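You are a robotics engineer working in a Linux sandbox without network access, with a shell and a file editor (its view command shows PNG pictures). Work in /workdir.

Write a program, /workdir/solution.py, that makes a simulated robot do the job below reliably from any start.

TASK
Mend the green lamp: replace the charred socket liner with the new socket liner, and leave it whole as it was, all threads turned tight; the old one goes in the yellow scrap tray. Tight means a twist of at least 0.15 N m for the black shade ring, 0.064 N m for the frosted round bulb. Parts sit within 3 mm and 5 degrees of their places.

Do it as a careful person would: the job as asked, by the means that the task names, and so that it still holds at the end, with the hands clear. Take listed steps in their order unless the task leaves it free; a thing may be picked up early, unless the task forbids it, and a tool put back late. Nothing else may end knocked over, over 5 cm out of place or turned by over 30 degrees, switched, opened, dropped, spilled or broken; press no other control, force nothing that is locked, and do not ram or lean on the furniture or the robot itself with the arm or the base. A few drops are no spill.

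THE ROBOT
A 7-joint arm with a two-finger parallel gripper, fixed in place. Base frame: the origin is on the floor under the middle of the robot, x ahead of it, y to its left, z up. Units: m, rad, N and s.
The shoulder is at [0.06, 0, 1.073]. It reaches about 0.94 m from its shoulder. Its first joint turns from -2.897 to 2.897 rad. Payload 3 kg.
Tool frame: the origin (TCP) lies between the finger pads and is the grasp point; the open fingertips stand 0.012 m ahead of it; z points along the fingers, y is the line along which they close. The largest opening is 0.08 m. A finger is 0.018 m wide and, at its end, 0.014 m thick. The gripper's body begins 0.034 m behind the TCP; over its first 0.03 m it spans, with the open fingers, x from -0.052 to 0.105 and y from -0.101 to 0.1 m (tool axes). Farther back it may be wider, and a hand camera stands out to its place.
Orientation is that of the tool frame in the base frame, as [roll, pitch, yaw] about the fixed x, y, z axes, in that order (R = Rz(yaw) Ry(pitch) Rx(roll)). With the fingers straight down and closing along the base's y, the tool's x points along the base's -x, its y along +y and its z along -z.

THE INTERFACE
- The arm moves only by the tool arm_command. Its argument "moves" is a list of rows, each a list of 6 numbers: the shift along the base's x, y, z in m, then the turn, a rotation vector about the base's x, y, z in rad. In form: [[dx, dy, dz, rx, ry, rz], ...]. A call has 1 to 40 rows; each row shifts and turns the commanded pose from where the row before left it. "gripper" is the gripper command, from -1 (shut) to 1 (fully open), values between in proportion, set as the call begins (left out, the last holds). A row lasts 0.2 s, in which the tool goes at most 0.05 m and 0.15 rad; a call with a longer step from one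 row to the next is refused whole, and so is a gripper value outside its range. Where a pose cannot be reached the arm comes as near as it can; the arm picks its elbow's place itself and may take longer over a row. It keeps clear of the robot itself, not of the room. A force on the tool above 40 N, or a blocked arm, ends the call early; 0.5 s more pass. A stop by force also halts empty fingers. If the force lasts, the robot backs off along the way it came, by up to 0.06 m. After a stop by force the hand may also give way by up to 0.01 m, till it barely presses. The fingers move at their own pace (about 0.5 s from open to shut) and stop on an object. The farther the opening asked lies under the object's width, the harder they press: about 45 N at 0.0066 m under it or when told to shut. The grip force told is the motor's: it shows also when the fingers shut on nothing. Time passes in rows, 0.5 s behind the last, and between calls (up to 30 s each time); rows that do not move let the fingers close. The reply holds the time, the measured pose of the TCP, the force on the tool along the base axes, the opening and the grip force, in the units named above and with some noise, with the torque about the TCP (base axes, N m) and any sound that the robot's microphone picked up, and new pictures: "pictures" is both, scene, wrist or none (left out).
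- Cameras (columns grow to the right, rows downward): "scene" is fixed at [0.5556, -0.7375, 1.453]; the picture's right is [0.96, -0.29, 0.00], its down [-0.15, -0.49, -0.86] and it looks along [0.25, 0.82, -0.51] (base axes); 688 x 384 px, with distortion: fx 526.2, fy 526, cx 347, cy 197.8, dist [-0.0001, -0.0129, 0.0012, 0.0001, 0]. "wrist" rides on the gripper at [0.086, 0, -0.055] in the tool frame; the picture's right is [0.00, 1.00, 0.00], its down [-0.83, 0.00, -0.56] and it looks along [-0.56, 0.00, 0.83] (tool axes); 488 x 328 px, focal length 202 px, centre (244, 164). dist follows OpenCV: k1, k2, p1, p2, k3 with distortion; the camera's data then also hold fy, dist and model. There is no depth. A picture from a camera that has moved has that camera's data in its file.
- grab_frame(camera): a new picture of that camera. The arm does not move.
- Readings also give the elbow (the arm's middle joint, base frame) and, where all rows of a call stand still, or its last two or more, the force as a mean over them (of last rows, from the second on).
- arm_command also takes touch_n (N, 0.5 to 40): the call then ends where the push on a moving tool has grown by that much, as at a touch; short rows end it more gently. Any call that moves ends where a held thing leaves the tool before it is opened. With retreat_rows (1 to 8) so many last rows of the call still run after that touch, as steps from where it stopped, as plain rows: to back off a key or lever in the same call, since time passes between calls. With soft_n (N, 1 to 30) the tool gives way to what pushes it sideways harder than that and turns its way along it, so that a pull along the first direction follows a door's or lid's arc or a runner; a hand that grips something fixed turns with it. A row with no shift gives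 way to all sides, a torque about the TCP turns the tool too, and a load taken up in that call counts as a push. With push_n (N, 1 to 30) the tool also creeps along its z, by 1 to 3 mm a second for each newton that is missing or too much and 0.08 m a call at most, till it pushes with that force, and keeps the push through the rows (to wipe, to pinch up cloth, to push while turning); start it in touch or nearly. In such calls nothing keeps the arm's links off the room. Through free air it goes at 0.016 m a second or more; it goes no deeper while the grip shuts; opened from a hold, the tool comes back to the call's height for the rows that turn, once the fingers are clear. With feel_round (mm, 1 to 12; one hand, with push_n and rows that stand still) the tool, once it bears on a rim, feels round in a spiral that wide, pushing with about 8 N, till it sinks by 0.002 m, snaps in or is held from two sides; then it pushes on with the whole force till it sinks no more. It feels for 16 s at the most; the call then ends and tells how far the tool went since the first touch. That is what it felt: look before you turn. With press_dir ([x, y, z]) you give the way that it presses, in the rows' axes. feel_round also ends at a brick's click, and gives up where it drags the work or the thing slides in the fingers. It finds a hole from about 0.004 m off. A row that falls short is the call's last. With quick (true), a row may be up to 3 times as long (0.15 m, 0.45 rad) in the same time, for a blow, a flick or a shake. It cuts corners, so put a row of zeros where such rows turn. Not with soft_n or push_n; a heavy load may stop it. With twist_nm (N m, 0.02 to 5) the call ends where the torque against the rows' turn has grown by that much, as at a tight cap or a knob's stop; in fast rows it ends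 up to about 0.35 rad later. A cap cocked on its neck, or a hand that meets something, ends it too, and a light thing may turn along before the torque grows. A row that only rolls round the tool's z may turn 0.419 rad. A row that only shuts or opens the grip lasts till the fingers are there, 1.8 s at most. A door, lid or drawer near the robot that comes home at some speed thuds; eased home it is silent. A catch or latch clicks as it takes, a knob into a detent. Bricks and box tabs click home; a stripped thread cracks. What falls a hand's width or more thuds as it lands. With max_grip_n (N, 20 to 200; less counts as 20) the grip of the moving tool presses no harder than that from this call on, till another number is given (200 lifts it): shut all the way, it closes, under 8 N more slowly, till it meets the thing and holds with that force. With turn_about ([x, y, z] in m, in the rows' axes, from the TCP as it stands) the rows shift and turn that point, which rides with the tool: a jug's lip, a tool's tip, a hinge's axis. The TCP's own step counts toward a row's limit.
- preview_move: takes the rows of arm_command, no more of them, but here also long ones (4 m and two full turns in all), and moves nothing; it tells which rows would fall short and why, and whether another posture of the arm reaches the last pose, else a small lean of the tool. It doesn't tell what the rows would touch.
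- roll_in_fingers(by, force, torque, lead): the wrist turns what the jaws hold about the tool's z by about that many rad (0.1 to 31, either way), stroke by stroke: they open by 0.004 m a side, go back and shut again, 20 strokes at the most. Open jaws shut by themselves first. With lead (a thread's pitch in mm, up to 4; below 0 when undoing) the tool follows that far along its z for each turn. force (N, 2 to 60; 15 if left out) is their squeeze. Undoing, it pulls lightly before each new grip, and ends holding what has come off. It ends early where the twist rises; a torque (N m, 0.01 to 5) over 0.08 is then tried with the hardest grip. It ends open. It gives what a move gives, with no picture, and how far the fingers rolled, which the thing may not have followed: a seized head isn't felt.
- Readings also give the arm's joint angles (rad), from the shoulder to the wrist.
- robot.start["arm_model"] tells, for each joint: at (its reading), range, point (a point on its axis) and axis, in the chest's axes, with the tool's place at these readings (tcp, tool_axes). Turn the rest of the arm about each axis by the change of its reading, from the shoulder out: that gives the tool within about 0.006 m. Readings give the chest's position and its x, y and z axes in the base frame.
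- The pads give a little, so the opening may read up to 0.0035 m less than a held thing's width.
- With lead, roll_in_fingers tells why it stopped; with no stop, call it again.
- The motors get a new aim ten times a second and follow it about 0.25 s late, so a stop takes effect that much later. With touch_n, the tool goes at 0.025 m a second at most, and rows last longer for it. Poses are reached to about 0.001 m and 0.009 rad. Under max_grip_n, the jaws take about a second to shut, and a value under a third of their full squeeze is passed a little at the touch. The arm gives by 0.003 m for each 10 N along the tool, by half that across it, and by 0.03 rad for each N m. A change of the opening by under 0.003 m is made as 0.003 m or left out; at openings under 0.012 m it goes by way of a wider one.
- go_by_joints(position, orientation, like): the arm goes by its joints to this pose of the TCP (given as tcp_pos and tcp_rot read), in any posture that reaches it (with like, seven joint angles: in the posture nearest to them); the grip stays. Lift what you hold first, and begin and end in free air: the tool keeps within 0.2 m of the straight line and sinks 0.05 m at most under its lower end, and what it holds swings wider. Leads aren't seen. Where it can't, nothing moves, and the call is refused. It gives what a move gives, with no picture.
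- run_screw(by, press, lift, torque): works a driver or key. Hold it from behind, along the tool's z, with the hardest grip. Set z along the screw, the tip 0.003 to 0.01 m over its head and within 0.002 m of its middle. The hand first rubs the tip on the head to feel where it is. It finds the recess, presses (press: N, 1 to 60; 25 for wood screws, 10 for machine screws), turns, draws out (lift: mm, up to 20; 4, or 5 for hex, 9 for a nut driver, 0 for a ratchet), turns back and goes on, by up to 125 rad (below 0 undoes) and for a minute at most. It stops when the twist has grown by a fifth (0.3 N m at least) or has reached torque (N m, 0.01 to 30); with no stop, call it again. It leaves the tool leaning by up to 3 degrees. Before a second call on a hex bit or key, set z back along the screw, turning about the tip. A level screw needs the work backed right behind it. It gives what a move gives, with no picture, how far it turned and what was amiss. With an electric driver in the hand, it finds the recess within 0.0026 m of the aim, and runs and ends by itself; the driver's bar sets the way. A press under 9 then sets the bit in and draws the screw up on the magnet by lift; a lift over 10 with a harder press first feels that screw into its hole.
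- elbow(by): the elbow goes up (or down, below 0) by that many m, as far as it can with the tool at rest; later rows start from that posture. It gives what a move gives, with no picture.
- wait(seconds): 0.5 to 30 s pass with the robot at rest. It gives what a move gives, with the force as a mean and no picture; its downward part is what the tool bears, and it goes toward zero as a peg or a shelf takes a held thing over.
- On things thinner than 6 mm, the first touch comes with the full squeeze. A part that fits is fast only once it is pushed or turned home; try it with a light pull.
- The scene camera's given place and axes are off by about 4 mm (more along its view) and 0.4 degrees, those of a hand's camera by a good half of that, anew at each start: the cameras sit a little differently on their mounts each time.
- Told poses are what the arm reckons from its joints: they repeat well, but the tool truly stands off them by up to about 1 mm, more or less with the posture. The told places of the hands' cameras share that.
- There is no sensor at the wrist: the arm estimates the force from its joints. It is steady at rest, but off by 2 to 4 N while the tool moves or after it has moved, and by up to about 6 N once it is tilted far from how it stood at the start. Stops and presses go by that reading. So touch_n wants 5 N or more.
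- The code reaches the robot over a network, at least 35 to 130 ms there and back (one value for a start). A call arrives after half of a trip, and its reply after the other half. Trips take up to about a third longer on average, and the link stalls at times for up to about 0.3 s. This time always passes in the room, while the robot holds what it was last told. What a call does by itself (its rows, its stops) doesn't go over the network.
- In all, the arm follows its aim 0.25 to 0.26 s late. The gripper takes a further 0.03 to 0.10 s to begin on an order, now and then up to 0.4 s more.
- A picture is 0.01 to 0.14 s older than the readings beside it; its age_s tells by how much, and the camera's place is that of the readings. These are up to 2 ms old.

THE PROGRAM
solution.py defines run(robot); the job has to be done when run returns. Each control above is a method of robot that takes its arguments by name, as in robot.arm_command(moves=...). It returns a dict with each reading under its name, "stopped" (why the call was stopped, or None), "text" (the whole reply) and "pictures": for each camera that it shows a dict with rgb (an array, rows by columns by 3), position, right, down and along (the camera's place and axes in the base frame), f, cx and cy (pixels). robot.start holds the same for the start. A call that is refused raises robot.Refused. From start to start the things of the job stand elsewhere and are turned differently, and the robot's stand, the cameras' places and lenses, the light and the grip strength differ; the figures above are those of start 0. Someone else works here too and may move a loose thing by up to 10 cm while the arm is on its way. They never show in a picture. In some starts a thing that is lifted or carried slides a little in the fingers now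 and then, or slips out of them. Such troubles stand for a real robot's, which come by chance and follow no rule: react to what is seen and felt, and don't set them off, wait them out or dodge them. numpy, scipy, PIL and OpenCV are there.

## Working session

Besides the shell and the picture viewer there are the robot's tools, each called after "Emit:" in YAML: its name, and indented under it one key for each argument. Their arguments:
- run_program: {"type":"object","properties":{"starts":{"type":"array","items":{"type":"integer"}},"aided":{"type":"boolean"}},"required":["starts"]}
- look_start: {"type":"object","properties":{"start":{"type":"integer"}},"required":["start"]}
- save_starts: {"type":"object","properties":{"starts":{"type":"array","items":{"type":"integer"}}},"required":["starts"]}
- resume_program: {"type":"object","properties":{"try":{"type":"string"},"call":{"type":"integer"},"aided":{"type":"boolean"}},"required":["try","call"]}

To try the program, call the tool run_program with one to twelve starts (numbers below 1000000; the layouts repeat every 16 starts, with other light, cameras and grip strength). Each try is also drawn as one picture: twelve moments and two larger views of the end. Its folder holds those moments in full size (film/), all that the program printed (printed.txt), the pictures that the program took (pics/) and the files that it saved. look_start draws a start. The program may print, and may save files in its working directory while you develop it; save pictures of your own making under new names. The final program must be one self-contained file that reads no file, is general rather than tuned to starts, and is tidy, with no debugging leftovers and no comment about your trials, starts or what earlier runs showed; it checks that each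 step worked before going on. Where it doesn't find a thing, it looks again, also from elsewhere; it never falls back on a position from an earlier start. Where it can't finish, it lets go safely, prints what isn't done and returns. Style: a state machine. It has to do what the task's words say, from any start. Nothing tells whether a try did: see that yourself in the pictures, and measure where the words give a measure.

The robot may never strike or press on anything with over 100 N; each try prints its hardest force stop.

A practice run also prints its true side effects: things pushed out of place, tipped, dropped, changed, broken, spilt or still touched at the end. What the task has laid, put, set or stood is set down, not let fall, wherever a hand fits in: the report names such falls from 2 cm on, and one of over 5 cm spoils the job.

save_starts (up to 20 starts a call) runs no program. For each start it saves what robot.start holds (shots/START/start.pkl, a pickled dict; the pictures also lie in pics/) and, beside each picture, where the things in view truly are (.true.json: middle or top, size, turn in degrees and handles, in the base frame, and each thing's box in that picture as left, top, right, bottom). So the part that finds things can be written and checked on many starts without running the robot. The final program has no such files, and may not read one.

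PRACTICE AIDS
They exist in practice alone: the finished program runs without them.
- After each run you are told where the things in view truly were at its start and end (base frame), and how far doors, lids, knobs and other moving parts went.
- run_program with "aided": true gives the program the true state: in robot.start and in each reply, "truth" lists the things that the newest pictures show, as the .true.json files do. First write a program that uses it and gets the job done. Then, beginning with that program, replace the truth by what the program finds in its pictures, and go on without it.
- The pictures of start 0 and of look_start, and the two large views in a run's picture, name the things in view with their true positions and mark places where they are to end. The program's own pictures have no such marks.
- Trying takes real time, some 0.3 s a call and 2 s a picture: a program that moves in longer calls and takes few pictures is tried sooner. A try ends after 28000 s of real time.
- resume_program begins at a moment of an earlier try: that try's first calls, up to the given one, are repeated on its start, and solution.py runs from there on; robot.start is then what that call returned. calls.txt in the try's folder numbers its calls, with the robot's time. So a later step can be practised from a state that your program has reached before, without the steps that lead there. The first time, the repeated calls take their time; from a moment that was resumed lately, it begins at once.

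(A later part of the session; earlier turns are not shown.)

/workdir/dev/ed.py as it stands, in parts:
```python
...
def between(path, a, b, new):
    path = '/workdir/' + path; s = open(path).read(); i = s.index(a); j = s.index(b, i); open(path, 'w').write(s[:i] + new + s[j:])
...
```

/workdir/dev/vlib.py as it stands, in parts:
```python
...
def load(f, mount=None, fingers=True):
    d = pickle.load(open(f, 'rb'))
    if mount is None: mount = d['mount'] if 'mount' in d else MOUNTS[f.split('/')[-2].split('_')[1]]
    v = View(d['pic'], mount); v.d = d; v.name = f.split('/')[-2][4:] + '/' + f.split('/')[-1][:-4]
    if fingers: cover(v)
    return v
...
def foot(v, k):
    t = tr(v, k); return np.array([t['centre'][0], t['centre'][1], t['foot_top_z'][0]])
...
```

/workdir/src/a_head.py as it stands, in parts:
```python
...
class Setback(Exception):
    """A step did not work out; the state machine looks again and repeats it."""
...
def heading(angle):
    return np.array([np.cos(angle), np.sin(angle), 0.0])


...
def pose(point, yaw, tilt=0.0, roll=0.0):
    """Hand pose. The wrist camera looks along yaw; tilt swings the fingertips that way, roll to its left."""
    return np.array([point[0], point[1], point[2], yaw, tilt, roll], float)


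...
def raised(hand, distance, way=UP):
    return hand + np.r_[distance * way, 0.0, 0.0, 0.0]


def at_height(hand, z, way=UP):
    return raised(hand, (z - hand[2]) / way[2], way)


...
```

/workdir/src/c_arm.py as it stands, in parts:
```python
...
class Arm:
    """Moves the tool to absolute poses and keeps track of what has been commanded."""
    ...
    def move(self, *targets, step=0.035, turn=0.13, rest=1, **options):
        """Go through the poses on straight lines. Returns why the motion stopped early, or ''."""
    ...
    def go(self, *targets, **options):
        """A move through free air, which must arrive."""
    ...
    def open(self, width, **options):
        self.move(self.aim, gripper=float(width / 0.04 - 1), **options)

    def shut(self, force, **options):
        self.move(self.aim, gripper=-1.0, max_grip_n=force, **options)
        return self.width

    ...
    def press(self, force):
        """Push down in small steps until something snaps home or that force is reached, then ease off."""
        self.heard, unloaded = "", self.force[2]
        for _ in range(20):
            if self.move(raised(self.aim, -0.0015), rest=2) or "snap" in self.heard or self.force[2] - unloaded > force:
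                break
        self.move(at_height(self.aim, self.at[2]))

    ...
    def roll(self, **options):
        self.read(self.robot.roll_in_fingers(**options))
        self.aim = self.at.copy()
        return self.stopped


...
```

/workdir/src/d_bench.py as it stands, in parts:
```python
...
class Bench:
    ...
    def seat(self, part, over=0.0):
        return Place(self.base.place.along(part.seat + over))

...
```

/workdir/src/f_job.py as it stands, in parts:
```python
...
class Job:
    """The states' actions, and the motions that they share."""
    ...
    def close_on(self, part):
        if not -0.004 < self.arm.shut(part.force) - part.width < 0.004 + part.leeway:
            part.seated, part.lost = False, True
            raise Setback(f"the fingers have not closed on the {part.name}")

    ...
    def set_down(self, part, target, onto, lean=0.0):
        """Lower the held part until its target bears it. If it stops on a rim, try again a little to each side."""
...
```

Emit:
resume_program:
  try: "101_start80"
  call: 99
  aided: true

```text
start 80: the program ran to its end; ended at 243 s after 25 calls; force stops 0; side effects: lp ring is still touched; picture: runs/102_start80/film.png
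truly, at the start (base frame, m): new socket liner middle [0.552, 0.433, 0.768], turned 11.0 degrees; green enamel shade middle [0.636, 0.297, 0.831], turned -45.0 degrees; opal lamp dome middle [0.636, 0.297, 0.886], turned -45.0 degrees; yellow scrap tray top [0.783, 0.136, 0.755], turned 45.0 degrees
truly, at the end (base frame, m): new socket liner middle [0.552, 0.433, 0.768], turned 11.0 degrees; green enamel shade middle [0.637, 0.297, 0.832], turned -45.0 degrees; opal lamp dome middle [0.436, 0.474, 0.798], turned -45.0 degrees; brass socket shell middle [0.637, 0.297, 0.825], turned -45.0 degrees; black shade ring middle [0.637, 0.297, 0.827], turned -38.0 degrees; frosted round bulb middle [0.7, 0.198, 0.789], turned -65.0 degrees; charred socket liner middle [0.638, 0.296, 0.823], turned -45.0 degrees; yellow scrap tray top [0.784, 0.136, 0.755], turned 45.0 degrees; green lamp base middle [0.637, 0.297, 0.796], turned -45.0 degrees; lamp repair board middle [0.682, 0.357, 0.754], turned -45.0 degrees; brown lamp plug middle [0.781, 0.283, 0.758], turned 45.0 degrees; brown lamp cord middle [0.826, 0.265, 0.754]; yellow scrap tray middle [0.784, 0.136, 0.762], turned -45.0 degrees
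start     [0.6365, 0.2973, 0.8348, 0.6616, -0.0, -0.0036] F [-1.3, -1.1, -0.2] M [0.42, 0.05, -0.04] w 0.0488  | brass sock [0.636, 0.297, 0.824] t0 | green lamp [0.636, 0.297, 0.795] t0
pull      [0.6365, 0.2973, 0.8348, 0.6616, -0.0, -0.0036] F [-0.8, -0.7, -2.2] M [0.42, 0.02, -0.05] w 0.0488  
r 0.02    [0.6367, 0.2972, 0.8349, 0.6596, 0.003, 0.0086] F [-2.3, -1.5, -2.9] M [-0.03, -0.27, 0.0] w 0.0488  | brass sock [0.636, 0.297, 0.825] t0 | green lamp [0.636, 0.297, 0.795] t0
r -0.02   [0.6365, 0.2973, 0.8351, 0.6576, 0.002, -0.0036] F [-2.6, 0.9, -0.8] M [0.55, 0.43, -0.02] w 0.0488  | brass sock [0.636, 0.297, 0.824] t0 | green lamp [0.636, 0.297, 0.795] t0
r 0.04    [0.6368, 0.2973, 0.8354, 0.6576, -0.002, 0.0266] F [-2.7, 0.3, -1.8] M [-0.28, -0.24, -0.07] w 0.0488  | brass sock [0.636, 0.297, 0.825] t0 | green lamp [0.636, 0.297, 0.795] t0
r -0.04   [0.6365, 0.2975, 0.8359, 0.6616, -0.004, -0.0206] F [-4.6, -0.2, -0.3] M [0.44, 0.45, 0.04] w 0.0484  | brass sock [0.636, 0.297, 0.824] t0 | green lamp [0.636, 0.297, 0.795] t0
r 0.06    [0.637, 0.2971, 0.8362, 0.6576, 0.005, 0.0476] F [-5.4, 0.0, -2.6] M [-0.31, -0.31, -0.03] w 0.0484  | brass sock [0.636, 0.297, 0.825] t0 | green lamp [0.636, 0.297, 0.795] t0
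r -0.06   [0.6364, 0.2973, 0.8369, 0.6566, -0.005, -0.0336] F [-4.8, 2.0, -0.4] M [0.36, 0.53, -0.03] w 0.0478  | brass sock [0.636, 0.297, 0.824] t0 | green lamp [0.636, 0.297, 0.795] t0
mid       [0.6367, 0.2971, 0.8366, 0.6586, -0.0, -0.0126] F [-6.0, 0.4, 1.5] M [-0.24, -0.19, 0.0] w 0.0478  | brass sock [0.636, 0.297, 0.825] t0 | green lamp [0.636, 0.297, 0.795] t0
up 0.002  [0.6367, 0.2971, 0.8367, 0.6586, 0.002, -0.0106] F [-4.3, 0.3, -0.3] M [-0.18, -0.15, 0.01] w 0.0478  | brass sock [0.637, 0.297, 0.825] t0 | green lamp [0.636, 0.297, 0.795] t0
up 0.003  [0.6367, 0.2969, 0.8367, 0.6576, 0.001, -0.0086] F [-2.3, 2.6, -2.0] M [-0.15, -0.14, 0.03] w 0.0478  | brass sock [0.637, 0.297, 0.825] t0 | green lamp [0.636, 0.297, 0.795] t0
up 0.004  [0.6369, 0.2967, 0.8368, 0.6576, 0.001, -0.0106] F [-2.5, 0.7, -3.2] M [-0.18, -0.19, 0.02] w 0.0478  | brass sock [0.637, 0.297, 0.825] t0 | green lamp [0.637, 0.297, 0.795] t0
up 0.005  [0.6372, 0.2963, 0.8371, 0.6576, -0.0, -0.0086] F [-1.8, 0.5, -5.6] M [-0.16, -0.17, 0.04] w 0.0478  | brass sock [0.637, 0.297, 0.825] t1 | green lamp [0.637, 0.297, 0.795] t1
```

```bash
cd /workdir; cat > dev/e40.py <<'EOF'

import pickle, json
def run(robot):
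    if 'arm_model' not in robot.start: robot.start['arm_model'] = pickle.load(open('/workdir/shots/0/start.pkl', 'rb'))['arm_model']
    a = Arm(robot)
    def show(tag, truth=False):
        out = ''
        if truth:
            g = robot.grab_frame(camera='scene')
            out = ' '.join('| %s %s t%s' % (t['name'][:5], t['centre'], t['tilt']) for t in g['truth'] if 'centre' in t and 'size' in t and any(k in t['name'] for k in ('base', 'shell')))
        print('%-9s' % tag, np.round(a.at, 4).tolist(), 'F', a.reply['ft_force'], 'M', a.reply['moment'], 'w', a.width, a.heard, out); p = 'pop' in a.heard; a.heard = ''
        return p
    a.move(a.aim, rest=3); show('start', True)
    home = a.aim.copy()
    for pull in (0.002, 0.003, 0.0038):
        for sg in (0, 1, -1):
            pulled = at_height(home, a.at[2] + pull)
            a.move(pulled + pose(np.zeros(3), 0, 0, sg * 0.025), turn=0.03, rest=3)
            if show('p%.1f r%d' % (pull * 1000, sg), sg != 0): return
EOF
cat src/a_head.py src/c_arm.py dev/e40.py > solution.py
```

```text
(no output)
```

Emit:
resume_program:
  try: "101_start80"
  call: 99
  aided: true

```text
start 80: the program ran to its end; ended at 237 s after 17 calls; force stops 0; side effects: lp ring is still touched; picture: runs/103_start80/film.png
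truly, at the start (base frame, m): new socket liner middle [0.552, 0.433, 0.768], turned 11.0 degrees; green enamel shade middle [0.636, 0.297, 0.831], turned -45.0 degrees; opal lamp dome middle [0.636, 0.297, 0.886], turned -45.0 degrees; yellow scrap tray top [0.783, 0.136, 0.755], turned 45.0 degrees
truly, at the end (base frame, m): new socket liner middle [0.552, 0.433, 0.768], turned 11.0 degrees; green enamel shade middle [0.637, 0.297, 0.831], turned -44.0 degrees; opal lamp dome middle [0.436, 0.474, 0.798], turned -45.0 degrees; brass socket shell middle [0.637, 0.297, 0.825], turned -44.0 degrees; black shade ring middle [0.637, 0.297, 0.826], turned -43.0 degrees; frosted round bulb middle [0.7, 0.198, 0.789], turned -65.0 degrees; charred socket liner middle [0.637, 0.296, 0.822], turned -44.0 degrees; yellow scrap tray top [0.784, 0.136, 0.755], turned 45.0 degrees; green lamp base middle [0.637, 0.297, 0.795], turned -44.0 degrees; lamp repair board middle [0.682, 0.357, 0.754], turned -45.0 degrees; brown lamp plug middle [0.781, 0.283, 0.758], turned 45.0 degrees; brown lamp cord middle [0.826, 0.266, 0.754]; yellow scrap tray middle [0.784, 0.136, 0.762], turned -45.0 degrees
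start     [0.6365, 0.2973, 0.8348, 0.6616, -0.0, -0.0036] F [-1.3, -1.1, -0.2] M [0.42, 0.05, -0.04] w 0.0488  | brass [0.636, 0.297, 0.824] t0 | green [0.636, 0.297, 0.795] t0
p2.0 r0   [0.6365, 0.2973, 0.8348, 0.6616, -0.0, -0.0016] F [0.0, -0.3, -4.2] M [0.43, 0.01, -0.05] w 0.0488  
p2.0 r1   [0.6367, 0.2972, 0.8351, 0.6616, 0.002, 0.0106] F [-1.8, -0.7, -3.6] M [-0.1, -0.2, -0.05] w 0.0488  | brass [0.636, 0.297, 0.825] t0 | green [0.636, 0.297, 0.795] t0
p2.0 r-1  [0.6364, 0.2972, 0.8352, 0.6596, -0.004, -0.0076] F [-2.8, 2.8, -2.5] M [0.34, 0.41, -0.13] w 0.0488  | brass [0.636, 0.297, 0.824] t0 | green [0.636, 0.297, 0.795] t0
p3.0 r0   [0.6364, 0.297, 0.8352, 0.6596, 0.002, -0.0036] F [1.4, 4.3, -6.8] M [-0.09, 0.15, -0.09] w 0.0488  
p3.0 r1   [0.6368, 0.2967, 0.8357, 0.6596, 0.003, 0.0126] F [-1.8, -0.8, -4.8] M [-0.11, -0.04, -0.07] w 0.0486  | brass [0.636, 0.297, 0.825] t0 | green [0.636, 0.297, 0.795] t0
p3.0 r-1  [0.6363, 0.2971, 0.8359, 0.6576, -0.003, -0.0126] F [-3.4, 1.8, -7.5] M [0.23, 0.33, -0.1] w 0.0486  | brass [0.636, 0.297, 0.824] t0 | green [0.636, 0.297, 0.795] t0
p3.8 r0   [0.6365, 0.2968, 0.8362, 0.6576, -0.001, -0.0036] F [-1.6, 0.5, -10.1] M [-0.13, 0.01, -0.06] w 0.0486  
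p3.8 r1   [0.637, 0.2961, 0.8369, 0.6586, 0.002, 0.0176] F [-2.0, 0.3, -10.8] M [-0.25, -0.16, -0.12] w 0.0484  | brass [0.637, 0.296, 0.825] t1 | green [0.636, 0.296, 0.796] t1
p3.8 r-1  [0.6369, 0.2969, 0.8368, 0.6566, -0.002, -0.0156] F [-4.1, -1.2, -12.3] M [0.19, 0.15, 0.01] w 0.0484  | brass [0.637, 0.297, 0.825] t0 | green [0.637, 0.297, 0.795] t0
```

```bash
cd /workdir; cat > dev/e40.py <<'EOF'

import pickle, json
def run(robot):
    if 'arm_model' not in robot.start: robot.start['arm_model'] = pickle.load(open('/workdir/shots/0/start.pkl', 'rb'))['arm_model']
    a = Arm(robot); yaw = a.at[3]
    def truth(key='base'):
        g = robot.grab_frame(camera='scene')
        return [t for t in g['truth'] if 'centre' in t and 'size' in t and key in t['name']][0]
    def trial(z, pull, sg, idx=5):
        a.open(0.06); c = np.array(truth('shell')['centre']); a.go(pose([c[0], c[1], z], yaw)); a.shut(200); a.move(a.aim, rest=3)
        home = a.at.copy(); F0 = a.force.copy(); M0 = np.array(a.reply['moment']); a.heard = ''
        h = raised(a.aim, pull); a.move(h, rest=2); out = []
        for ang in np.arange(0.006, 0.061, 0.006):
            d = np.zeros(6); d[idx] = sg * ang
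            a.move(h + d, turn=0.03, rest=2)
            if 'pop' in a.heard: break
            ax = heading(yaw) if idx == 5 else heading(yaw - np.pi / 2)
            out.append('%.2f/%.0f/%.0f' % ((np.array(a.reply['moment']) - M0) @ ax, a.force[2] - F0[2], (a.at[idx] - home[idx]) * 1000))
        pop = 'pop' in a.heard; t = truth()
        print('z %.4f w %.4f grip %.0f pull %.1f sg %d idx %d' % (home[2], a.width, a.reply['gripper_force'], pull * 1000, sg, idx), 'POP' if pop else 'none', *out, '| base', t['centre'], t['tilt'])
        a.move(h, turn=0.03); a.move(at_height(a.aim, home[2]))
        if pop:
            a.press(30)
            if 'snap' not in a.heard: print('  no snap')
    for args in ((0.8332, 0.0013, 1), (0.8332, 0.0013, -1), (0.8465, 0.0013, 1), (0.8465, 0.0013, -1), (0.8465, 0.0, 1), (0.8465, 0.0025, 1), (0.8332, 0.0, 1), (0.8332, 0.0025, 1), (0.8332, 0.0013, 1, 4), (0.8465, 0.0013, 1, 4)):
        trial(*args)
EOF
cat src/a_head.py src/c_arm.py dev/e40.py > solution.py
```

```text
(no output)
```

Emit:
resume_program:
  try: "101_start80"
  call: 99
  aided: true

```text
start 80: the program ran to its end; ended at 425 s after 193 calls; force stops 0; side effects: lp shell is still touched; picture: runs/104_start80/film.png
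truly, at the start (base frame, m): new socket liner middle [0.552, 0.433, 0.768], turned 11.0 degrees; green enamel shade middle [0.636, 0.297, 0.831], turned -45.0 degrees; opal lamp dome middle [0.636, 0.297, 0.886], turned -45.0 degrees; yellow scrap tray top [0.783, 0.136, 0.755], turned 45.0 degrees
truly, at the end (base frame, m): new socket liner middle [0.552, 0.433, 0.768], turned 11.0 degrees; green enamel shade middle [0.636, 0.297, 0.831], turned -39.0 degrees; opal lamp dome middle [0.436, 0.474, 0.798], turned -45.0 degrees; brass socket shell middle [0.636, 0.297, 0.825], turned -38.0 degrees; black shade ring middle [0.636, 0.297, 0.827], turned -36.0 degrees; frosted round bulb middle [0.7, 0.198, 0.789], turned -65.0 degrees; charred socket liner middle [0.636, 0.297, 0.822], turned -44.0 degrees; yellow scrap tray top [0.784, 0.136, 0.755], turned 45.0 degrees; green lamp base middle [0.636, 0.297, 0.795], turned -44.0 degrees; lamp repair board middle [0.682, 0.357, 0.754], turned -45.0 degrees; brown lamp plug middle [0.781, 0.283, 0.758], turned 45.0 degrees; brown lamp cord middle [0.826, 0.266, 0.754]; yellow scrap tray middle [0.784, 0.136, 0.762], turned -45.0 degrees
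z 0.8335 w 0.0488 grip 32 pull 1.3 sg 1 idx 5 none 0.01/-2/0 -0.38/-2/2 -0.46/-2/0 -0.47/-2/6 -0.52/-2/13 -0.61/-3/23 -0.57/-3/23 -0.55/-3/28 -0.61/-4/34 -0.66/-1/37 | base [0.636, 0.297, 0.795] 0
z 0.8333 w 0.0486 grip 32 pull 1.3 sg -1 idx 5 none 0.25/-1/-0 0.41/-1/-0 0.26/-1/-7 0.38/0/-11 0.41/1/-16 0.36/-0/-26 0.30/-0/-26 0.43/2/-31 0.42/2/-32 0.43/2/-45 | base [0.636, 0.297, 0.795] 0
z 0.8470 w 0.0344 grip 32 pull 1.3 sg 1 idx 5 none 0.02/-2/3 -0.06/-2/5 -0.12/-3/9 -0.13/-3/9 -0.24/-2/15 -0.34/-2/19 -0.37/-1/30 -0.37/-1/30 -0.40/-1/32 -0.53/-2/41 | base [0.636, 0.297, 0.795] 0
z 0.8460 w 0.0340 grip 32 pull 1.3 sg -1 idx 5 none 0.20/-3/-7 0.19/-4/-7 0.29/-4/-11 0.14/-1/-20 0.28/-2/-26 0.35/-2/-29 0.39/-1/-38 0.38/-1/-38 0.45/-3/-45 0.54/-4/-50 | base [0.636, 0.297, 0.795] 0
z 0.8465 w 0.0340 grip 32 pull 0.0 sg 1 idx 5 none -0.24/1/2 -0.36/-0/7 -0.23/1/12 -0.31/1/16 -0.32/1/26 -0.28/1/26 -0.25/1/39 -0.22/1/39 -0.44/1/45 -0.33/1/45 | base [0.636, 0.297, 0.795] 0
z 0.8459 w 0.0340 grip 32 pull 2.5 sg 1 idx 5 none -0.17/-6/2 -0.14/-6/7 -0.14/-6/7 -0.24/-5/13 -0.23/-7/25 -0.26/-6/30 -0.25/-6/30 -0.19/-5/42 -0.30/-5/44 -0.31/-5/44 | base [0.636, 0.297, 0.795] 0
z 0.8332 w 0.0478 grip 31 pull 0.0 sg 1 idx 5 none -0.26/0/2 -0.21/0/3 -0.30/0/3 -0.57/-1/9 -0.56/-1/12 -0.61/-1/14 -0.65/1/17 -0.86/3/26 -0.77/2/29 -0.69/2/36 | base [0.636, 0.297, 0.795] 0
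z 0.8333 w 0.0478 grip 32 pull 2.5 sg 1 idx 5 POP 0.00/-6/0 -0.27/-5/3 -0.26/-5/3 -0.49/-5/6 | base [0.636, 0.297, 0.795] 0
z 0.8329 w 0.0478 grip 32 pull 1.3 sg 1 idx 4 none -0.12/-3/1 -0.09/-4/3 -0.12/-3/10 0.12/-4/19 0.12/-4/19 -0.04/-4/24 -0.21/-3/31 -0.19/-4/36 -0.26/-4/43 -0.15/-4/55 | base [0.636, 0.297, 0.795] 0
z 0.8464 w 0.0340 grip 32 pull 1.3 sg 1 idx 4 none -0.00/-3/0 -0.05/-4/10 -0.05/-4/10 -0.06/-2/21 -0.04/-2/21 -0.06/-2/30 -0.07/-2/30 -0.08/-3/42 -0.13/-2/44 -0.06/-3/53 | base [0.636, 0.297, 0.795] 0
```

```bash
cd /workdir; cat > dev/e40.py <<'EOF'

import pickle, json
def run(robot):
    if 'arm_model' not in robot.start: robot.start['arm_model'] = pickle.load(open('/workdir/shots/0/start.pkl', 'rb'))['arm_model']
    a = Arm(robot); yaw = a.at[3]
    def truth(key='base'):
        g = robot.grab_frame(camera='scene')
        return [t for t in g['truth'] if 'centre' in t and 'size' in t and key in t['name']][0]
    def trial(z, pull, ang):
        a.open(0.058); c = np.array(truth('shell')['centre']); a.go(pose([c[0], c[1], z], yaw)); a.shut(200); a.move(a.aim, rest=3)
        home = a.at.copy(); F0 = a.force.copy(); M0 = np.array(a.reply['moment']); a.heard = ''; h0 = a.aim.copy(); out = []
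        for sg in (1, -1, 1, -1):
            h = at_height(h0, a.at[2] + pull)
            a.move(h + pose(np.zeros(3), 0, 0, sg * ang), turn=0.03, rest=2)
            if 'pop' in a.heard: break
            out.append('%.2f/%.0f/%.1f' % ((np.array(a.reply['moment']) - M0) @ heading(yaw), a.force[2] - F0[2], (a.at[2] - home[2]) * 1000))
        pop = 'pop' in a.heard; t = truth()
        print('z %.4f w %.4f pull %.1f ang %.2f' % (home[2], a.width, pull * 1000, ang), 'POP' if pop else 'none', *out, '| base', t['centre'], t['tilt'])
        a.move(h, turn=0.03); a.move(at_height(a.aim, home[2]))
        if pop:
            a.press(30)
            if 'snap' not in a.heard: print('  no snap')
    for z in (0.8332, 0.8348):
        for pull in (0.0015, 0.0022, 0.003):
            for ang in (0.025, 0.045, 0.07):
                trial(z, pull, ang)
EOF
cat src/a_head.py src/c_arm.py dev/e40.py > solution.py
```

```text
(no output)
```

Emit:
resume_program:
  try: "101_start80"
  call: 99
  aided: true

```text
start 80: the program ran to its end; ended at 506 s after 254 calls; force stops 1, the hardest at 40 N; side effects: lp ring is still touched; picture: runs/105_start80/film.png
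truly, at the start (base frame, m): new socket liner middle [0.552, 0.433, 0.768], turned 11.0 degrees; green enamel shade middle [0.636, 0.297, 0.831], turned -45.0 degrees; opal lamp dome middle [0.636, 0.297, 0.886], turned -45.0 degrees; yellow scrap tray top [0.783, 0.136, 0.755], turned 45.0 degrees
truly, at the end (base frame, m): new socket liner middle [0.552, 0.434, 0.768], turned 11.0 degrees; green enamel shade middle [0.637, 0.299, 0.831], turned -41.0 degrees; opal lamp dome middle [0.436, 0.474, 0.798], turned -45.0 degrees; brass socket shell middle [0.637, 0.298, 0.825], turned -41.0 degrees; black shade ring middle [0.637, 0.298, 0.827], turned -37.0 degrees; frosted round bulb middle [0.7, 0.198, 0.789], turned -65.0 degrees; charred socket liner middle [0.637, 0.298, 0.822], turned -41.0 degrees; yellow scrap tray top [0.784, 0.136, 0.755], turned 45.0 degrees; green lamp base middle [0.637, 0.298, 0.795], turned -41.0 degrees; lamp repair board middle [0.683, 0.357, 0.754], turned -45.0 degrees; brown lamp plug middle [0.781, 0.283, 0.758], turned 45.0 degrees; brown lamp cord middle [0.825, 0.268, 0.754]; yellow scrap tray middle [0.784, 0.136, 0.762], turned -45.0 degrees
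z 0.8335 w 0.0486 pull 1.5 ang 0.03 none -0.56/-4/0.2 0.03/-3/0.6 -0.83/-3/1.0 0.02/-3/1.5 | base [0.636, 0.297, 0.795] 0
z 0.8335 w 0.0478 pull 1.5 ang 0.04 none -0.44/-3/0.5 0.57/-3/1.3 -0.46/-4/2.3 0.63/-3/3.3 | base [0.636, 0.297, 0.795] 0
z 0.8333 w 0.0478 pull 1.5 ang 0.07 none -0.88/-1/1.9 0.68/-2/1.5 -0.74/-2/3.0 0.53/-1/4.6 | base [0.636, 0.298, 0.795] 0
z 0.8333 w 0.0478 pull 2.2 ang 0.03 POP -0.49/-5/0.2 | base [0.636, 0.297, 0.795] 0
z 0.8329 w 0.0478 pull 2.2 ang 0.04 none -0.64/-5/0.7 0.76/-4/1.4 -0.72/-6/2.2 0.88/-4/3.1 | base [0.636, 0.297, 0.795] 0
z 0.8326 w 0.0476 pull 2.2 ang 0.07 none -0.62/-3/1.1 0.86/-2/2.9 -0.53/-4/4.5 0.68/-3/5.5 | base [0.636, 0.297, 0.795] 0
z 0.8326 w 0.0478 pull 3.0 ang 0.03 POP -0.67/-5/0.1 0.51/-6/0.2 | base [0.636, 0.297, 0.795] 0
z 0.8333 w 0.0478 pull 3.0 ang 0.04 POP -0.72/-6/0.4 0.71/-5/1.8 | base [0.637, 0.297, 0.795] 0
z 0.8329 w 0.0476 pull 3.0 ang 0.07 none -0.84/-6/1.1 0.64/-2/3.5 -0.43/-6/5.5 0.41/-3/7.7 | base [0.637, 0.298, 0.795] 0
z 0.8341 w 0.0478 pull 1.5 ang 0.03 POP -0.60/-1/0.2 0.45/-1/0.6 | base [0.637, 0.298, 0.795] 0
z 0.8342 w 0.0478 pull 1.5 ang 0.04 none -0.74/-1/0.4 0.88/1/0.9 -0.49/-2/1.4 0.89/-3/2.1 | base [0.637, 0.298, 0.795] 0
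z 0.8342 w 0.0478 pull 1.5 ang 0.07 none -0.72/0/1.2 0.86/-0/2.3 -0.64/1/2.8 0.69/-2/3.4 | base [0.637, 0.298, 0.795] 0
z 0.8347 w 0.0478 pull 2.2 ang 0.03 POP -0.59/-6/0.2 | base [0.637, 0.298, 0.795] 0
z 0.8343 w 0.0478 pull 2.2 ang 0.04 none -0.94/-4/0.5 0.52/-2/1.2 -0.92/-3/2.1 0.48/-2/2.8 | base [0.637, 0.298, 0.795] 0
z 0.8350 w 0.0476 pull 2.2 ang 0.07 none -0.61/-1/0.8 0.75/-1/3.0 -0.48/-3/4.1 0.36/-2/6.0 | base [0.637, 0.298, 0.795] 0
z 0.8347 w 0.0478 pull 3.0 ang 0.03 POP | base [0.637, 0.298, 0.795] 0
z 0.8342 w 0.0478 pull 3.0 ang 0.04 POP -0.82/-6/0.8 | base [0.636, 0.298, 0.795] 0
z 0.8348 w 0.0476 pull 3.0 ang 0.07 none -0.35/-4/0.8 0.69/-4/2.8 -0.24/-3/5.0 0.26/-3/7.7 | base [0.637, 0.298, 0.795] 0
```

```bash
cd /workdir; cat > dev/e40.py <<'EOF'

import pickle, json
def run(robot):
    if 'arm_model' not in robot.start: robot.start['arm_model'] = pickle.load(open('/workdir/shots/0/start.pkl', 'rb'))['arm_model']
    a = Arm(robot); yaw = a.at[3]; rng = np.random.default_rng(1)
    def truth(key='base'):
        g = robot.grab_frame(camera='scene')
        return [t for t in g['truth'] if 'centre' in t and 'size' in t and key in t['name']][0]
    def trial(z, pull, ang):
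        if z:
            a.open(0.058); c = np.array(truth('shell')['centre']) + rng.uniform(-0.001, 0.001, 3); a.go(pose([c[0], c[1], z], yaw + rng.uniform(-0.3, 0.3))); a.shut(200)
        home = a.at.copy(); F0 = a.force.copy(); w = a.width; a.heard = ''; h0 = a.aim.copy(); out = []
        for sg in (1, -1) * 4:
            h = at_height(h0, a.at[2] + pull)
            a.move(h + pose(np.zeros(3), 0, 0, sg * ang), turn=0.08, rest=1)
            if 'pop' in a.heard: break
            out.append('%.0f/%.1f' % (a.force[2] - F0[2], (a.at[2] - home[2]) * 1000))
        pop = 'pop' in a.heard; t = truth()
        print('z %.4f w %.4f pull %.1f ang %.3f' % (home[2], w, pull * 1000, ang), 'POP' if pop else 'none', *out, '|', t['centre'], t['tilt'])
        a.move(h, turn=0.03); a.move(at_height(a.aim, home[2]))
        if pop:
            a.press(30)
            if 'snap' not in a.heard: print('  no snap')
    trial(None, 0.003, 0.025)
    for k in range(2):
        for pull in (0.0022, 0.003, 0.0037):
            for ang in (0.015, 0.025, 0.035):
                trial(rng.uniform(0.833, 0.835), pull, ang)
EOF
cat src/a_head.py src/c_arm.py dev/e40.py > solution.py
```

```text
(no output)
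```

Emit:
resume_program:
  try: "101_start80"
  call: 99
  aided: true

```text
start 80: the program ran to its end; ended at 510 s after 297 calls; force stops 1, the hardest at 40 N; side effects: lp ring is still touched; picture: runs/106_start80/film.png
truly, at the start (base frame, m): new socket liner middle [0.552, 0.433, 0.768], turned 11.0 degrees; green enamel shade middle [0.636, 0.297, 0.831], turned -45.0 degrees; opal lamp dome middle [0.636, 0.297, 0.886], turned -45.0 degrees; yellow scrap tray top [0.783, 0.136, 0.755], turned 45.0 degrees
truly, at the end (base frame, m): new socket liner middle [0.553, 0.434, 0.768], turned 11.0 degrees; green enamel shade middle [0.637, 0.296, 0.831], turned -51.0 degrees; opal lamp dome middle [0.436, 0.474, 0.798], turned -45.0 degrees; brass socket shell middle [0.637, 0.296, 0.825], turned -51.0 degrees; black shade ring middle [0.637, 0.296, 0.827], turned -54.0 degrees; frosted round bulb middle [0.7, 0.198, 0.789], turned -65.0 degrees; charred socket liner middle [0.637, 0.296, 0.822], turned -48.0 degrees; yellow scrap tray top [0.784, 0.136, 0.755], turned 45.0 degrees; green lamp base middle [0.637, 0.296, 0.795], turned -44.0 degrees; lamp repair board middle [0.683, 0.357, 0.754], turned -45.0 degrees; brown lamp plug middle [0.781, 0.283, 0.758], turned 45.0 degrees; brown lamp cord middle [0.826, 0.266, 0.754]; yellow scrap tray middle [0.784, 0.136, 0.762], turned -45.0 degrees
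z 0.8348 w 0.0488 pull 3.0 ang 0.025 none -6/0.5 -8/0.9 -8/1.8 -9/1.6 -7/2.5 -8/2.3 -9/3.2 -8/3.3 | [0.636, 0.297, 0.795] 0
z 0.8342 w 0.0478 pull 2.2 ang 0.015 none -3/0.2 -5/0.0 -4/0.3 -5/-0.1 -4/0.2 -7/-0.1 -5/0.4 -8/0.2 | [0.636, 0.296, 0.795] 0
z 0.8338 w 0.0490 pull 2.2 ang 0.025 none -5/0.2 -3/0.6 -5/1.1 -5/1.5 -4/2.1 -2/2.6 -5/3.1 -5/3.5 | [0.636, 0.296, 0.795] 0
z 0.8340 w 0.0478 pull 2.2 ang 0.035 POP -6/0.6 -8/0.7 -5/1.1 -7/1.4 | [0.636, 0.296, 0.795] 0
z 0.8337 w 0.0478 pull 3.0 ang 0.015 POP | [0.636, 0.296, 0.795] 0
z 0.8342 w 0.0486 pull 3.0 ang 0.025 POP -8/0.3 -8/0.9 | [0.636, 0.296, 0.795] 0
z 0.8343 w 0.0478 pull 3.0 ang 0.035 POP | [0.636, 0.296, 0.795] 0
z 0.8344 w 0.0492 pull 3.7 ang 0.015 POP | [0.637, 0.296, 0.795] 0
z 0.8343 w 0.0478 pull 3.7 ang 0.025 POP | [0.637, 0.296, 0.795] 0
z 0.8344 w 0.0482 pull 3.7 ang 0.035 POP | [0.637, 0.296, 0.795] 0
z 0.8338 w 0.0478 pull 2.2 ang 0.015 POP -5/0.0 -5/0.0 -6/0.0 | [0.637, 0.296, 0.795] 0
z 0.8347 w 0.0486 pull 2.2 ang 0.025 none -4/0.2 -5/0.5 -4/1.1 -5/1.3 -4/1.7 -4/1.9 -6/2.6 -4/3.1 | [0.637, 0.296, 0.795] 0
z 0.8330 w 0.0492 pull 2.2 ang 0.035 none -7/0.3 -3/1.4 -4/2.0 -4/2.9 -4/4.0 -5/4.8 -4/5.5 -5/6.2 | [0.637, 0.296, 0.795] 0
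z 0.8333 w 0.0484 pull 3.0 ang 0.015 POP -6/0.1 -4/0.3 -5/0.3 | [0.637, 0.296, 0.795] 0
z 0.8330 w 0.0478 pull 3.0 ang 0.025 POP | [0.637, 0.296, 0.795] 0
z 0.8333 w 0.0492 pull 3.0 ang 0.035 POP -7/0.6 -5/1.4 -6/2.5 -6/3.3 | [0.637, 0.296, 0.795] 0
z 0.8330 w 0.0480 pull 3.7 ang 0.015 POP | [0.637, 0.296, 0.795] 0
z 0.8339 w 0.0480 pull 3.7 ang 0.025 POP -5/0.1 | [0.636, 0.296, 0.795] 0
z 0.8331 w 0.0492 pull 3.7 ang 0.035 POP | [0.636, 0.296, 0.795] 0
```

```bash
cd /workdir; cat > dev/e40.py <<'EOF'

import pickle, json
def run(robot):
    if 'arm_model' not in robot.start: robot.start['arm_model'] = pickle.load(open('/workdir/shots/0/start.pkl', 'rb'))['arm_model']
    a = Arm(robot); yaw = a.at[3]; rng = np.random.default_rng(1)
    def truth(key='base'):
        g = robot.grab_frame(camera='scene')
        return [t for t in g['truth'] if 'centre' in t and 'size' in t and key in t['name']][0]
    def trial(z, pull, ang, n=2):
        if z:
            a.open(0.058); c = np.array(truth('shell')['centre']); a.go(pose([c[0], c[1], z], yaw + rng.uniform(-0.3, 0.3))); a.shut(200)
        home = a.at.copy(); F0 = a.force.copy(); w = a.width; a.heard = ''; h0 = a.aim.copy(); out = []
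        for sg in (1, -1) * n:
            h = at_height(h0, a.at[2] + pull)
            a.move(h + pose(np.zeros(3), 0, 0, sg * ang), turn=0.08, rest=1)
            if 'pop' in a.heard: break
            out.append('%.0f/%.1f' % (a.force[2] - F0[2], (a.at[2] - home[2]) * 1000))
        pop = 'pop' in a.heard; t = truth()
        print('z %.4f w %.4f pull %.1f ang %.3f' % (home[2], w, pull * 1000, ang), 'POP' if pop else 'none', *out, '|', t['centre'], t['tilt'])
        a.move(h, turn=0.03); a.move(at_height(a.aim, home[2]))
        return pop
    trial(None, 0.0037, 0.02) or trial(None, 0.0037, 0.035) or trial(None, 0.0043, 0.02) or trial(0.8333, 0.0037, 0.02) or trial(0.8333, 0.003, 0.03)
EOF
cat src/a_head.py src/c_arm.py dev/e40.py > solution.py
```

```text
(no output)
```

Emit:
resume_program:
  try: "101_start80"
  call: 99
  aided: true

```text
start 80: the program ran to its end; ended at 231 s after 11 calls; force stops 0; side effects: lp ring is still touched; picture: runs/107_start80/film.png
truly, at the start (base frame, m): new socket liner middle [0.552, 0.433, 0.768], turned 11.0 degrees; green enamel shade middle [0.636, 0.297, 0.831], turned -45.0 degrees; opal lamp dome middle [0.636, 0.297, 0.886], turned -45.0 degrees; yellow scrap tray top [0.783, 0.136, 0.755], turned 45.0 degrees
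truly, at the end (base frame, m): new socket liner middle [0.552, 0.433, 0.768], turned 11.0 degrees; green enamel shade middle [0.638, 0.297, 0.832], turned -44.0 degrees; opal lamp dome middle [0.436, 0.474, 0.798], turned -45.0 degrees; brass socket shell middle [0.638, 0.297, 0.826], turned -44.0 degrees; black shade ring middle [0.638, 0.297, 0.828], turned -43.0 degrees; frosted round bulb middle [0.7, 0.198, 0.789], turned -65.0 degrees; charred socket liner middle [0.637, 0.297, 0.822], turned -44.0 degrees; yellow scrap tray top [0.783, 0.136, 0.755], turned 45.0 degrees; green lamp base middle [0.637, 0.297, 0.795], turned -44.0 degrees; lamp repair board middle [0.682, 0.357, 0.754], turned -45.0 degrees; brown lamp plug middle [0.781, 0.283, 0.758], turned 45.0 degrees; brown lamp cord middle [0.826, 0.266, 0.754]; yellow scrap tray middle [0.783, 0.136, 0.762], turned -45.0 degrees
z 0.8348 w 0.0488 pull 3.7 ang 0.020 none -7/0.5 -10/0.5 -11/1.3 -12/0.9 | [0.637, 0.297, 0.795] 0
z 0.8357 w 0.0486 pull 3.7 ang 0.035 POP | [0.637, 0.297, 0.795] 0
```

```bash
cd /workdir; cp -r src dev/src_bak4; cat > dev/e39.py <<'EOF'
from ed import *
between(J, '    def gives(self, pull):', '    def set_down(', '''    def gives(self, pull, rock=0.0):
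        """Whether the gripped part follows a short tug; the arm's own give keeps the force small."""
        arm = self.arm
        home = at_height(arm.aim, arm.at[2])
        arm.move(raised(home, pull) + pose(np.zeros(3), 0.0, 0.0, rock))
        free = arm.at[2] - home[2] > 0.6 * pull
        arm.move(raised(home, pull * free))
        return free

    def unscrew(self, bulb):
        """A bulb at the very start of its thread would turn the lamp with it, so that one is lifted out."""
        if bulb.place.foot[2] > self.bench.seat(bulb, 0.004).foot[2]:
            self.close_on(bulb)
            if self.gives(0.004):
                return
        if not any("come off" in self.arm.roll(by=-20, force=bulb.force, lead=-self.THREAD_PITCH) for _ in range(2)):
            raise Setback("the bulb has not come off its thread")

    def rock_loose(self):
        """The shell's push fit may hold more than the lamp weighs, so it is rocked as it is tugged."""
        if not any(self.gives(pull, rock) for pull in (0.003, 0.0035, 0.004, 0.004) for rock in (0.03, -0.03)):
            raise Setback("the shell does not come loose")

''')
EOF
cd dev && python e39.py && cd .. && cat > dev/e40.py <<'EOF'

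import pickle, json
def run(robot):
    if 'arm_model' not in robot.start: robot.start['arm_model'] = pickle.load(open('/workdir/shots/0/start.pkl', 'rb'))['arm_model']
    job = Job(robot); a = job.arm; yaw = a.at[3]; rng = np.random.default_rng(2)
    def truth(key='base'):
        g = robot.grab_frame(camera='scene')
        return [t for t in g['truth'] if 'centre' in t and 'size' in t and key in t['name']][0]
    out = []; _g = Job.gives
    def gives(s, pull, rock=0.0):
        z = a.at[2]; mv = a.move; zs = []
        def move(*x, **k): r = mv(*x, **k); zs.append(a.at[2]); return r
        a.move = move; r = _g(s, pull, rock); del a.move
        out.append('%.1f/%.1f%s' % ((zs[0] - z) * 1000, (zs[1] - z) * 1000, 'P' * ('pop' in a.heard))); return r
    Job.gives = gives
    for k in range(12):
        if k:
            a.open(0.058); c = np.array(truth('shell')['centre']) + rng.uniform(-0.001, 0.001, 3); a.go(pose([c[0], c[1], rng.uniform(0.833, 0.835)], yaw + rng.uniform(-0.5, 0.5))); a.shut(200)
        home = a.at.copy(); w = a.width; a.heard = ''; out.clear()
        try: job.rock_loose(); ok = True
        except Setback: ok = False
        t = truth(); print('z %.4f w %.4f' % (home[2], w), ok, *out, '|', t['centre'], t['tilt'])
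        if 'pop' in a.heard:
            a.move(at_height(a.aim, home[2])); a.press(30)
            if 'snap' not in a.heard: print('  no snap')
EOF
cat src/a_head.py src/b_vision.py src/b_shapes.py src/c_arm.py src/d_bench.py src/e_plan.py src/f_job.py dev/e40.py > solution.py
```

```text
(no output)
```

Emit:
resume_program:
  try: "101_start80"
  call: 99
  aided: true

```text
start 80: the program ran to its end; ended at 433 s after 218 calls; force stops 0; side effects: lp ring is still touched; picture: runs/108_start80/film.png
truly, at the start (base frame, m): new socket liner middle [0.552, 0.433, 0.768], turned 11.0 degrees; green enamel shade middle [0.636, 0.297, 0.831], turned -45.0 degrees; opal lamp dome middle [0.636, 0.297, 0.886], turned -45.0 degrees; yellow scrap tray top [0.783, 0.136, 0.755], turned 45.0 degrees
truly, at the end (base frame, m): new socket liner middle [0.552, 0.434, 0.768], turned 11.0 degrees; green enamel shade middle [0.636, 0.299, 0.831], turned -47.0 degrees; opal lamp dome middle [0.436, 0.475, 0.798], turned -45.0 degrees; brass socket shell middle [0.636, 0.297, 0.825], turned -45.0 degrees; black shade ring middle [0.636, 0.297, 0.827], turned -34.0 degrees; frosted round bulb middle [0.7, 0.198, 0.789], turned -65.0 degrees; charred socket liner middle [0.636, 0.298, 0.822], turned -46.0 degrees; yellow scrap tray top [0.784, 0.136, 0.755], turned 45.0 degrees; green lamp base middle [0.636, 0.297, 0.795], turned -44.0 degrees; lamp repair board middle [0.682, 0.357, 0.754], turned -45.0 degrees; brown lamp plug middle [0.781, 0.283, 0.758], turned 45.0 degrees; brown lamp cord middle [0.826, 0.266, 0.754]; yellow scrap tray middle [0.784, 0.136, 0.762], turned -45.0 degrees
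z 0.8348 w 0.0488 False 0.6/0.5 0.6/0.6 0.7/0.5 0.5/0.6 1.0/0.3 0.9/1.4 1.0/0.4 0.7/0.8 | [0.636, 0.297, 0.795] 0
z 0.8334 w 0.0486 True 0.6/0.6 0.5/0.5 1.1/1.1 0.4/0.2 3.4/3.6P | [0.636, 0.297, 0.795] 0
z 0.8336 w 0.0482 True 0.4/0.5 0.7/0.7 3.3/3.1P | [0.636, 0.297, 0.795] 0
z 0.8345 w 0.0492 True 0.3/1.7P 2.8/2.9P | [0.636, 0.297, 0.795] 0
z 0.8339 w 0.0482 True 0.2/0.1 0.8/0.5 3.7/3.5P | [0.636, 0.297, 0.795] 0
z 0.8344 w 0.0488 True 0.3/0.4 0.7/1.7P 2.9/3.1P | [0.636, 0.297, 0.795] 0
z 0.8335 w 0.0488 True 0.2/0.2 0.4/0.5 0.6/0.6 3.9/3.0P | [0.636, 0.297, 0.795] 0
z 0.8348 w 0.0478 True 0.0/0.0 0.9/0.2 3.7/3.5P | [0.636, 0.297, 0.795] 0
z 0.8348 w 0.0492 True 0.3/0.3 0.7/0.7 0.6/0.6 3.4/2.9P | [0.636, 0.297, 0.795] 0
z 0.8336 w 0.0480 True 2.7/2.5P | [0.636, 0.297, 0.795] 0
z 0.8337 w 0.0484 True 0.4/0.4 3.7/2.9P | [0.636, 0.297, 0.795] 0
z 0.8346 w 0.0490 True 2.7/3.1P | [0.636, 0.297, 0.795] 0
```

```bash
cd /workdir; grep -l "pop" runs/0[012]*/printed.txt; for f in $(grep -l "pop" runs/00*/printed.txt runs/01*/printed.txt runs/02[01]*/printed.txt | head -5); do echo == $f; grep -B5 -m1 "pop" $f | cut -c1-220; done
```

```text
runs/020_start1/printed.txt
runs/020_start12/printed.txt
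runs/021_start0/printed.txt
runs/024_start3/printed.txt
runs/025_start3/printed.txt
== runs/020_start1/printed.txt
unit_hover   t=120 w=0.0620 shade [0.601 0.332 0.831] rel [  0   0 -58] yaw -45.0 tilt 0
   t=123 [ 0.6002  0.332   0.8327  0.7866 -0.      0.0016] 0.059 [0.7, 0.2, 3.0] stopped in row 5: the force on the tool changed by as much as was asked; the commanded pos []
   t=124 [ 0.6002  0.332   0.8327  0.7866 -0.      0.0016] 0.059 [0.0, -0.1, 4.1] stopped in row 2: the force on the tool changed by as much as was asked; the commanded pos []
unit_at      t=125 w=0.0590 shade [0.601 0.332 0.831] rel [ 1  0 -3] yaw -45.0 tilt 0
unit_grip    t=126 w=0.0493 shade [0.601 0.332 0.831] rel [ 0  0 -3] yaw -45.0 tilt 0
   t=128 [ 0.6006  0.3314  0.8459  0.7856 -0.      0.0026] 0.0493 [-0.5, 1.1, -0.1]  ['heard: pop']
== runs/020_start12/printed.txt
unit_hover   t=121 w=0.0622 shade [0.742 0.403 0.831] rel [  0   1 -60] yaw -45.0 tilt 0
   t=124 [ 0.742   0.4027  0.8341  0.7876 -0.002  -0.0016] 0.0588 [-0.7, -1.2, 1.5] stopped in row 5: the force on the tool changed by as much as was asked; the commanded pos []
   t=125 [ 0.7421  0.4027  0.8341  0.7876 -0.002  -0.0016] 0.0588 [-2.4, 0.2, 1.7] stopped in row 2: the force on the tool changed by as much as was asked; the commanded pos []
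unit_at      t=126 w=0.0588 shade [0.742 0.403 0.831] rel [ 0  0 -4] yaw -45.0 tilt 0
unit_grip    t=128 w=0.0492 shade [0.742 0.403 0.831] rel [ 0  0 -4] yaw -45.0 tilt 0
   t=130 [ 7.419e-01  4.028e-01  8.467e-01  7.876e-01 -0.000e+00  4.000e-04] 0.0492 [-0.6, 2.8, -1.3]  ['heard: pop']
== runs/021_start0/printed.txt
t=196 SETBACK unit_on stopped in row 5: the held thing left the tool; th tcp [0.389 0.473 0.856] shade [0.388 0.474 0.777] tilt 0 heard: pop
```

```bash
cd /workdir; cat > dev/e40.py <<'EOF'

import pickle, json
def run(robot):
    if 'arm_model' not in robot.start: robot.start['arm_model'] = pickle.load(open('/workdir/shots/0/start.pkl', 'rb'))['arm_model']
    job = Job(robot); a = job.arm; yaw = a.at[3]; rng = np.random.default_rng(2)
    def truth(key='base'):
        g = robot.grab_frame(camera='scene')
        return [t for t in g['truth'] if 'centre' in t and 'size' in t and key in t['name']][0]
    def tug(pull, rock):
        home = at_height(a.aim, a.at[2]); a.move(raised(home, pull) + pose(np.zeros(3), 0, 0, rock)); rise = a.at[2] - home[2]; F = a.force[2]
        p = 'pop' in a.heard; a.move(raised(home, pull * p), step=0.004)
        return '%.1f/%.0f%s' % (rise * 1000, F, 'P' if p else 'p' if 'pop' in a.heard else '')
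    first = True
    for pull, rock in [(0.007, 0.02)] * 4 + [(0.005, 0.02)] * 3 + [(0.007, 0.0)] * 2 + [(0.012, 0.0)] * 3 + [(0.007, 0.05)] * 3 + [(0.012, 0.04)] * 3:
        if not first:
            a.open(0.058); c = np.array(truth('shell')['centre']) + rng.uniform(-0.001, 0.001, 3); a.go(pose([c[0], c[1], rng.uniform(0.833, 0.835)], yaw + rng.uniform(-0.5, 0.5))); a.shut(200)
        first = False
        home = a.at.copy(); w = a.width; a.heard = ''; out = []
        for side in (1, -1, 1, -1):
            out.append(tug(pull, side * rock))
            if 'pop' in a.heard: break
        t = truth(); print('z %.4f w %.4f pull %.0f rock %.2f' % (home[2], w, pull * 1000, rock), *out, '|', t['centre'], t['tilt'])
        if 'pop' in a.heard:
            a.move(at_height(a.aim, home[2]), step=0.004); a.press(30)
            if 'snap' not in a.heard: print('  no snap')
EOF
cat src/a_head.py src/b_vision.py src/b_shapes.py src/c_arm.py src/d_bench.py src/e_plan.py src/f_job.py dev/e40.py > solution.py
```

```text
(no output)
```

Emit:
resume_program:
  try: "101_start80"
  call: 99
  aided: true

```text
start 80: the program ran to its end; ended at 499 s after 273 calls; force stops 1, the hardest at 40 N; side effects: lp ring is still touched; picture: runs/109_start80/film.png
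truly, at the start (base frame, m): new socket liner middle [0.552, 0.433, 0.768], turned 11.0 degrees; green enamel shade middle [0.636, 0.297, 0.831], turned -45.0 degrees; opal lamp dome middle [0.636, 0.297, 0.886], turned -45.0 degrees; yellow scrap tray top [0.783, 0.136, 0.755], turned 45.0 degrees
truly, at the end (base frame, m): new socket liner middle [0.552, 0.434, 0.768], turned 11.0 degrees; green enamel shade middle [0.64, 0.293, 0.831], turned -40.0 degrees; opal lamp dome middle [0.436, 0.475, 0.798], turned -45.0 degrees; brass socket shell middle [0.64, 0.293, 0.825], turned -40.0 degrees; black shade ring middle [0.64, 0.293, 0.827], turned -35.0 degrees; frosted round bulb middle [0.7, 0.198, 0.789], turned -65.0 degrees; charred socket liner middle [0.64, 0.293, 0.822], turned -40.0 degrees; yellow scrap tray top [0.784, 0.136, 0.755], turned 45.0 degrees; green lamp base middle [0.64, 0.293, 0.795], turned -37.0 degrees; lamp repair board middle [0.683, 0.357, 0.754], turned -45.0 degrees; brown lamp plug middle [0.781, 0.283, 0.758], turned 45.0 degrees; brown lamp cord middle [0.825, 0.271, 0.754]; yellow scrap tray middle [0.784, 0.136, 0.762], turned -45.0 degrees
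z 0.8348 w 0.0488 pull 7 rock 0.02 1.2/-18 1.4/-13 1.4/-13 2.0/-16 | [0.638, 0.295, 0.795] 0
z 0.8338 w 0.0490 pull 7 rock 0.02 1.2/-15 2.1/-12 1.0/-18 2.1/-17 | [0.64, 0.294, 0.795] 0
z 0.8329 w 0.0492 pull 7 rock 0.02 0.8/-17 1.2/-12 1.5/-16 0.8/-15 | [0.641, 0.292, 0.795] 0
z 0.8335 w 0.0478 pull 7 rock 0.02 6.0/-2P | [0.64, 0.292, 0.795] 0
z 0.8336 w 0.0492 pull 5 rock 0.02 4.3/-2P | [0.64, 0.292, 0.795] 0
z 0.8341 w 0.0484 pull 5 rock 0.02 0.2/-9 4.1/-2P | [0.64, 0.291, 0.795] 0
z 0.8328 w 0.0492 pull 5 rock 0.02 4.4/-2P | [0.64, 0.291, 0.795] 0
z 0.8346 w 0.0492 pull 7 rock 0.00 0.5/-17 1.6/-12 2.1/-11 2.0/-10p | [0.639, 0.292, 0.795] 0
z 0.8348 w 0.0484 pull 7 rock 0.00 0.7/-14 1.4/-18p | [0.64, 0.292, 0.795] 0
z 0.8337 w 0.0492 pull 12 rock 0.00 6.0/-17p | [0.64, 0.293, 0.795] 0
z 0.8337 w 0.0488 pull 12 rock 0.00 12.0/-17 11.4/-18 11.2/-16 11.5/-16 | [0.64, 0.293, 0.795] 0
z 0.8344 w 0.0478 pull 12 rock 0.00 11.6/-16 11.6/-17 11.4/-17 11.6/-17 | [0.64, 0.294, 0.795] 0
z 0.8334 w 0.0492 pull 7 rock 0.05 7.7/-3P | [0.64, 0.293, 0.795] 0
z 0.8335 w 0.0488 pull 7 rock 0.05 7.3/-3P | [0.64, 0.293, 0.795] 0
z 0.8344 w 0.0490 pull 7 rock 0.05 7.1/-2P | [0.64, 0.294, 0.795] 0
z 0.8338 w 0.0490 pull 12 rock 0.04 12.4/-4P | [0.639, 0.294, 0.795] 0
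z 0.8341 w 0.0482 pull 12 rock 0.04 8.3/-19p | [0.639, 0.293, 0.795] 0
z 0.8343 w 0.0478 pull 12 rock 0.04 12.2/-2P | [0.639, 0.293, 0.795] 0
```

```bash
cd /workdir; sed -i 's/^    for pull, rock in .*/    for pull, rock in [(0.007, 0.05)] * 4 + [(0.0055, 0.04)] * 4 + [(0.0055, 0.07)] * 4 + [(0.007, 0.08)] * 4:/' dev/e40.py; cat src/a_head.py src/b_vision.py src/b_shapes.py src/c_arm.py src/d_bench.py src/e_plan.py src/f_job.py dev/e40.py > solution.py
```

```text
(no output)
```

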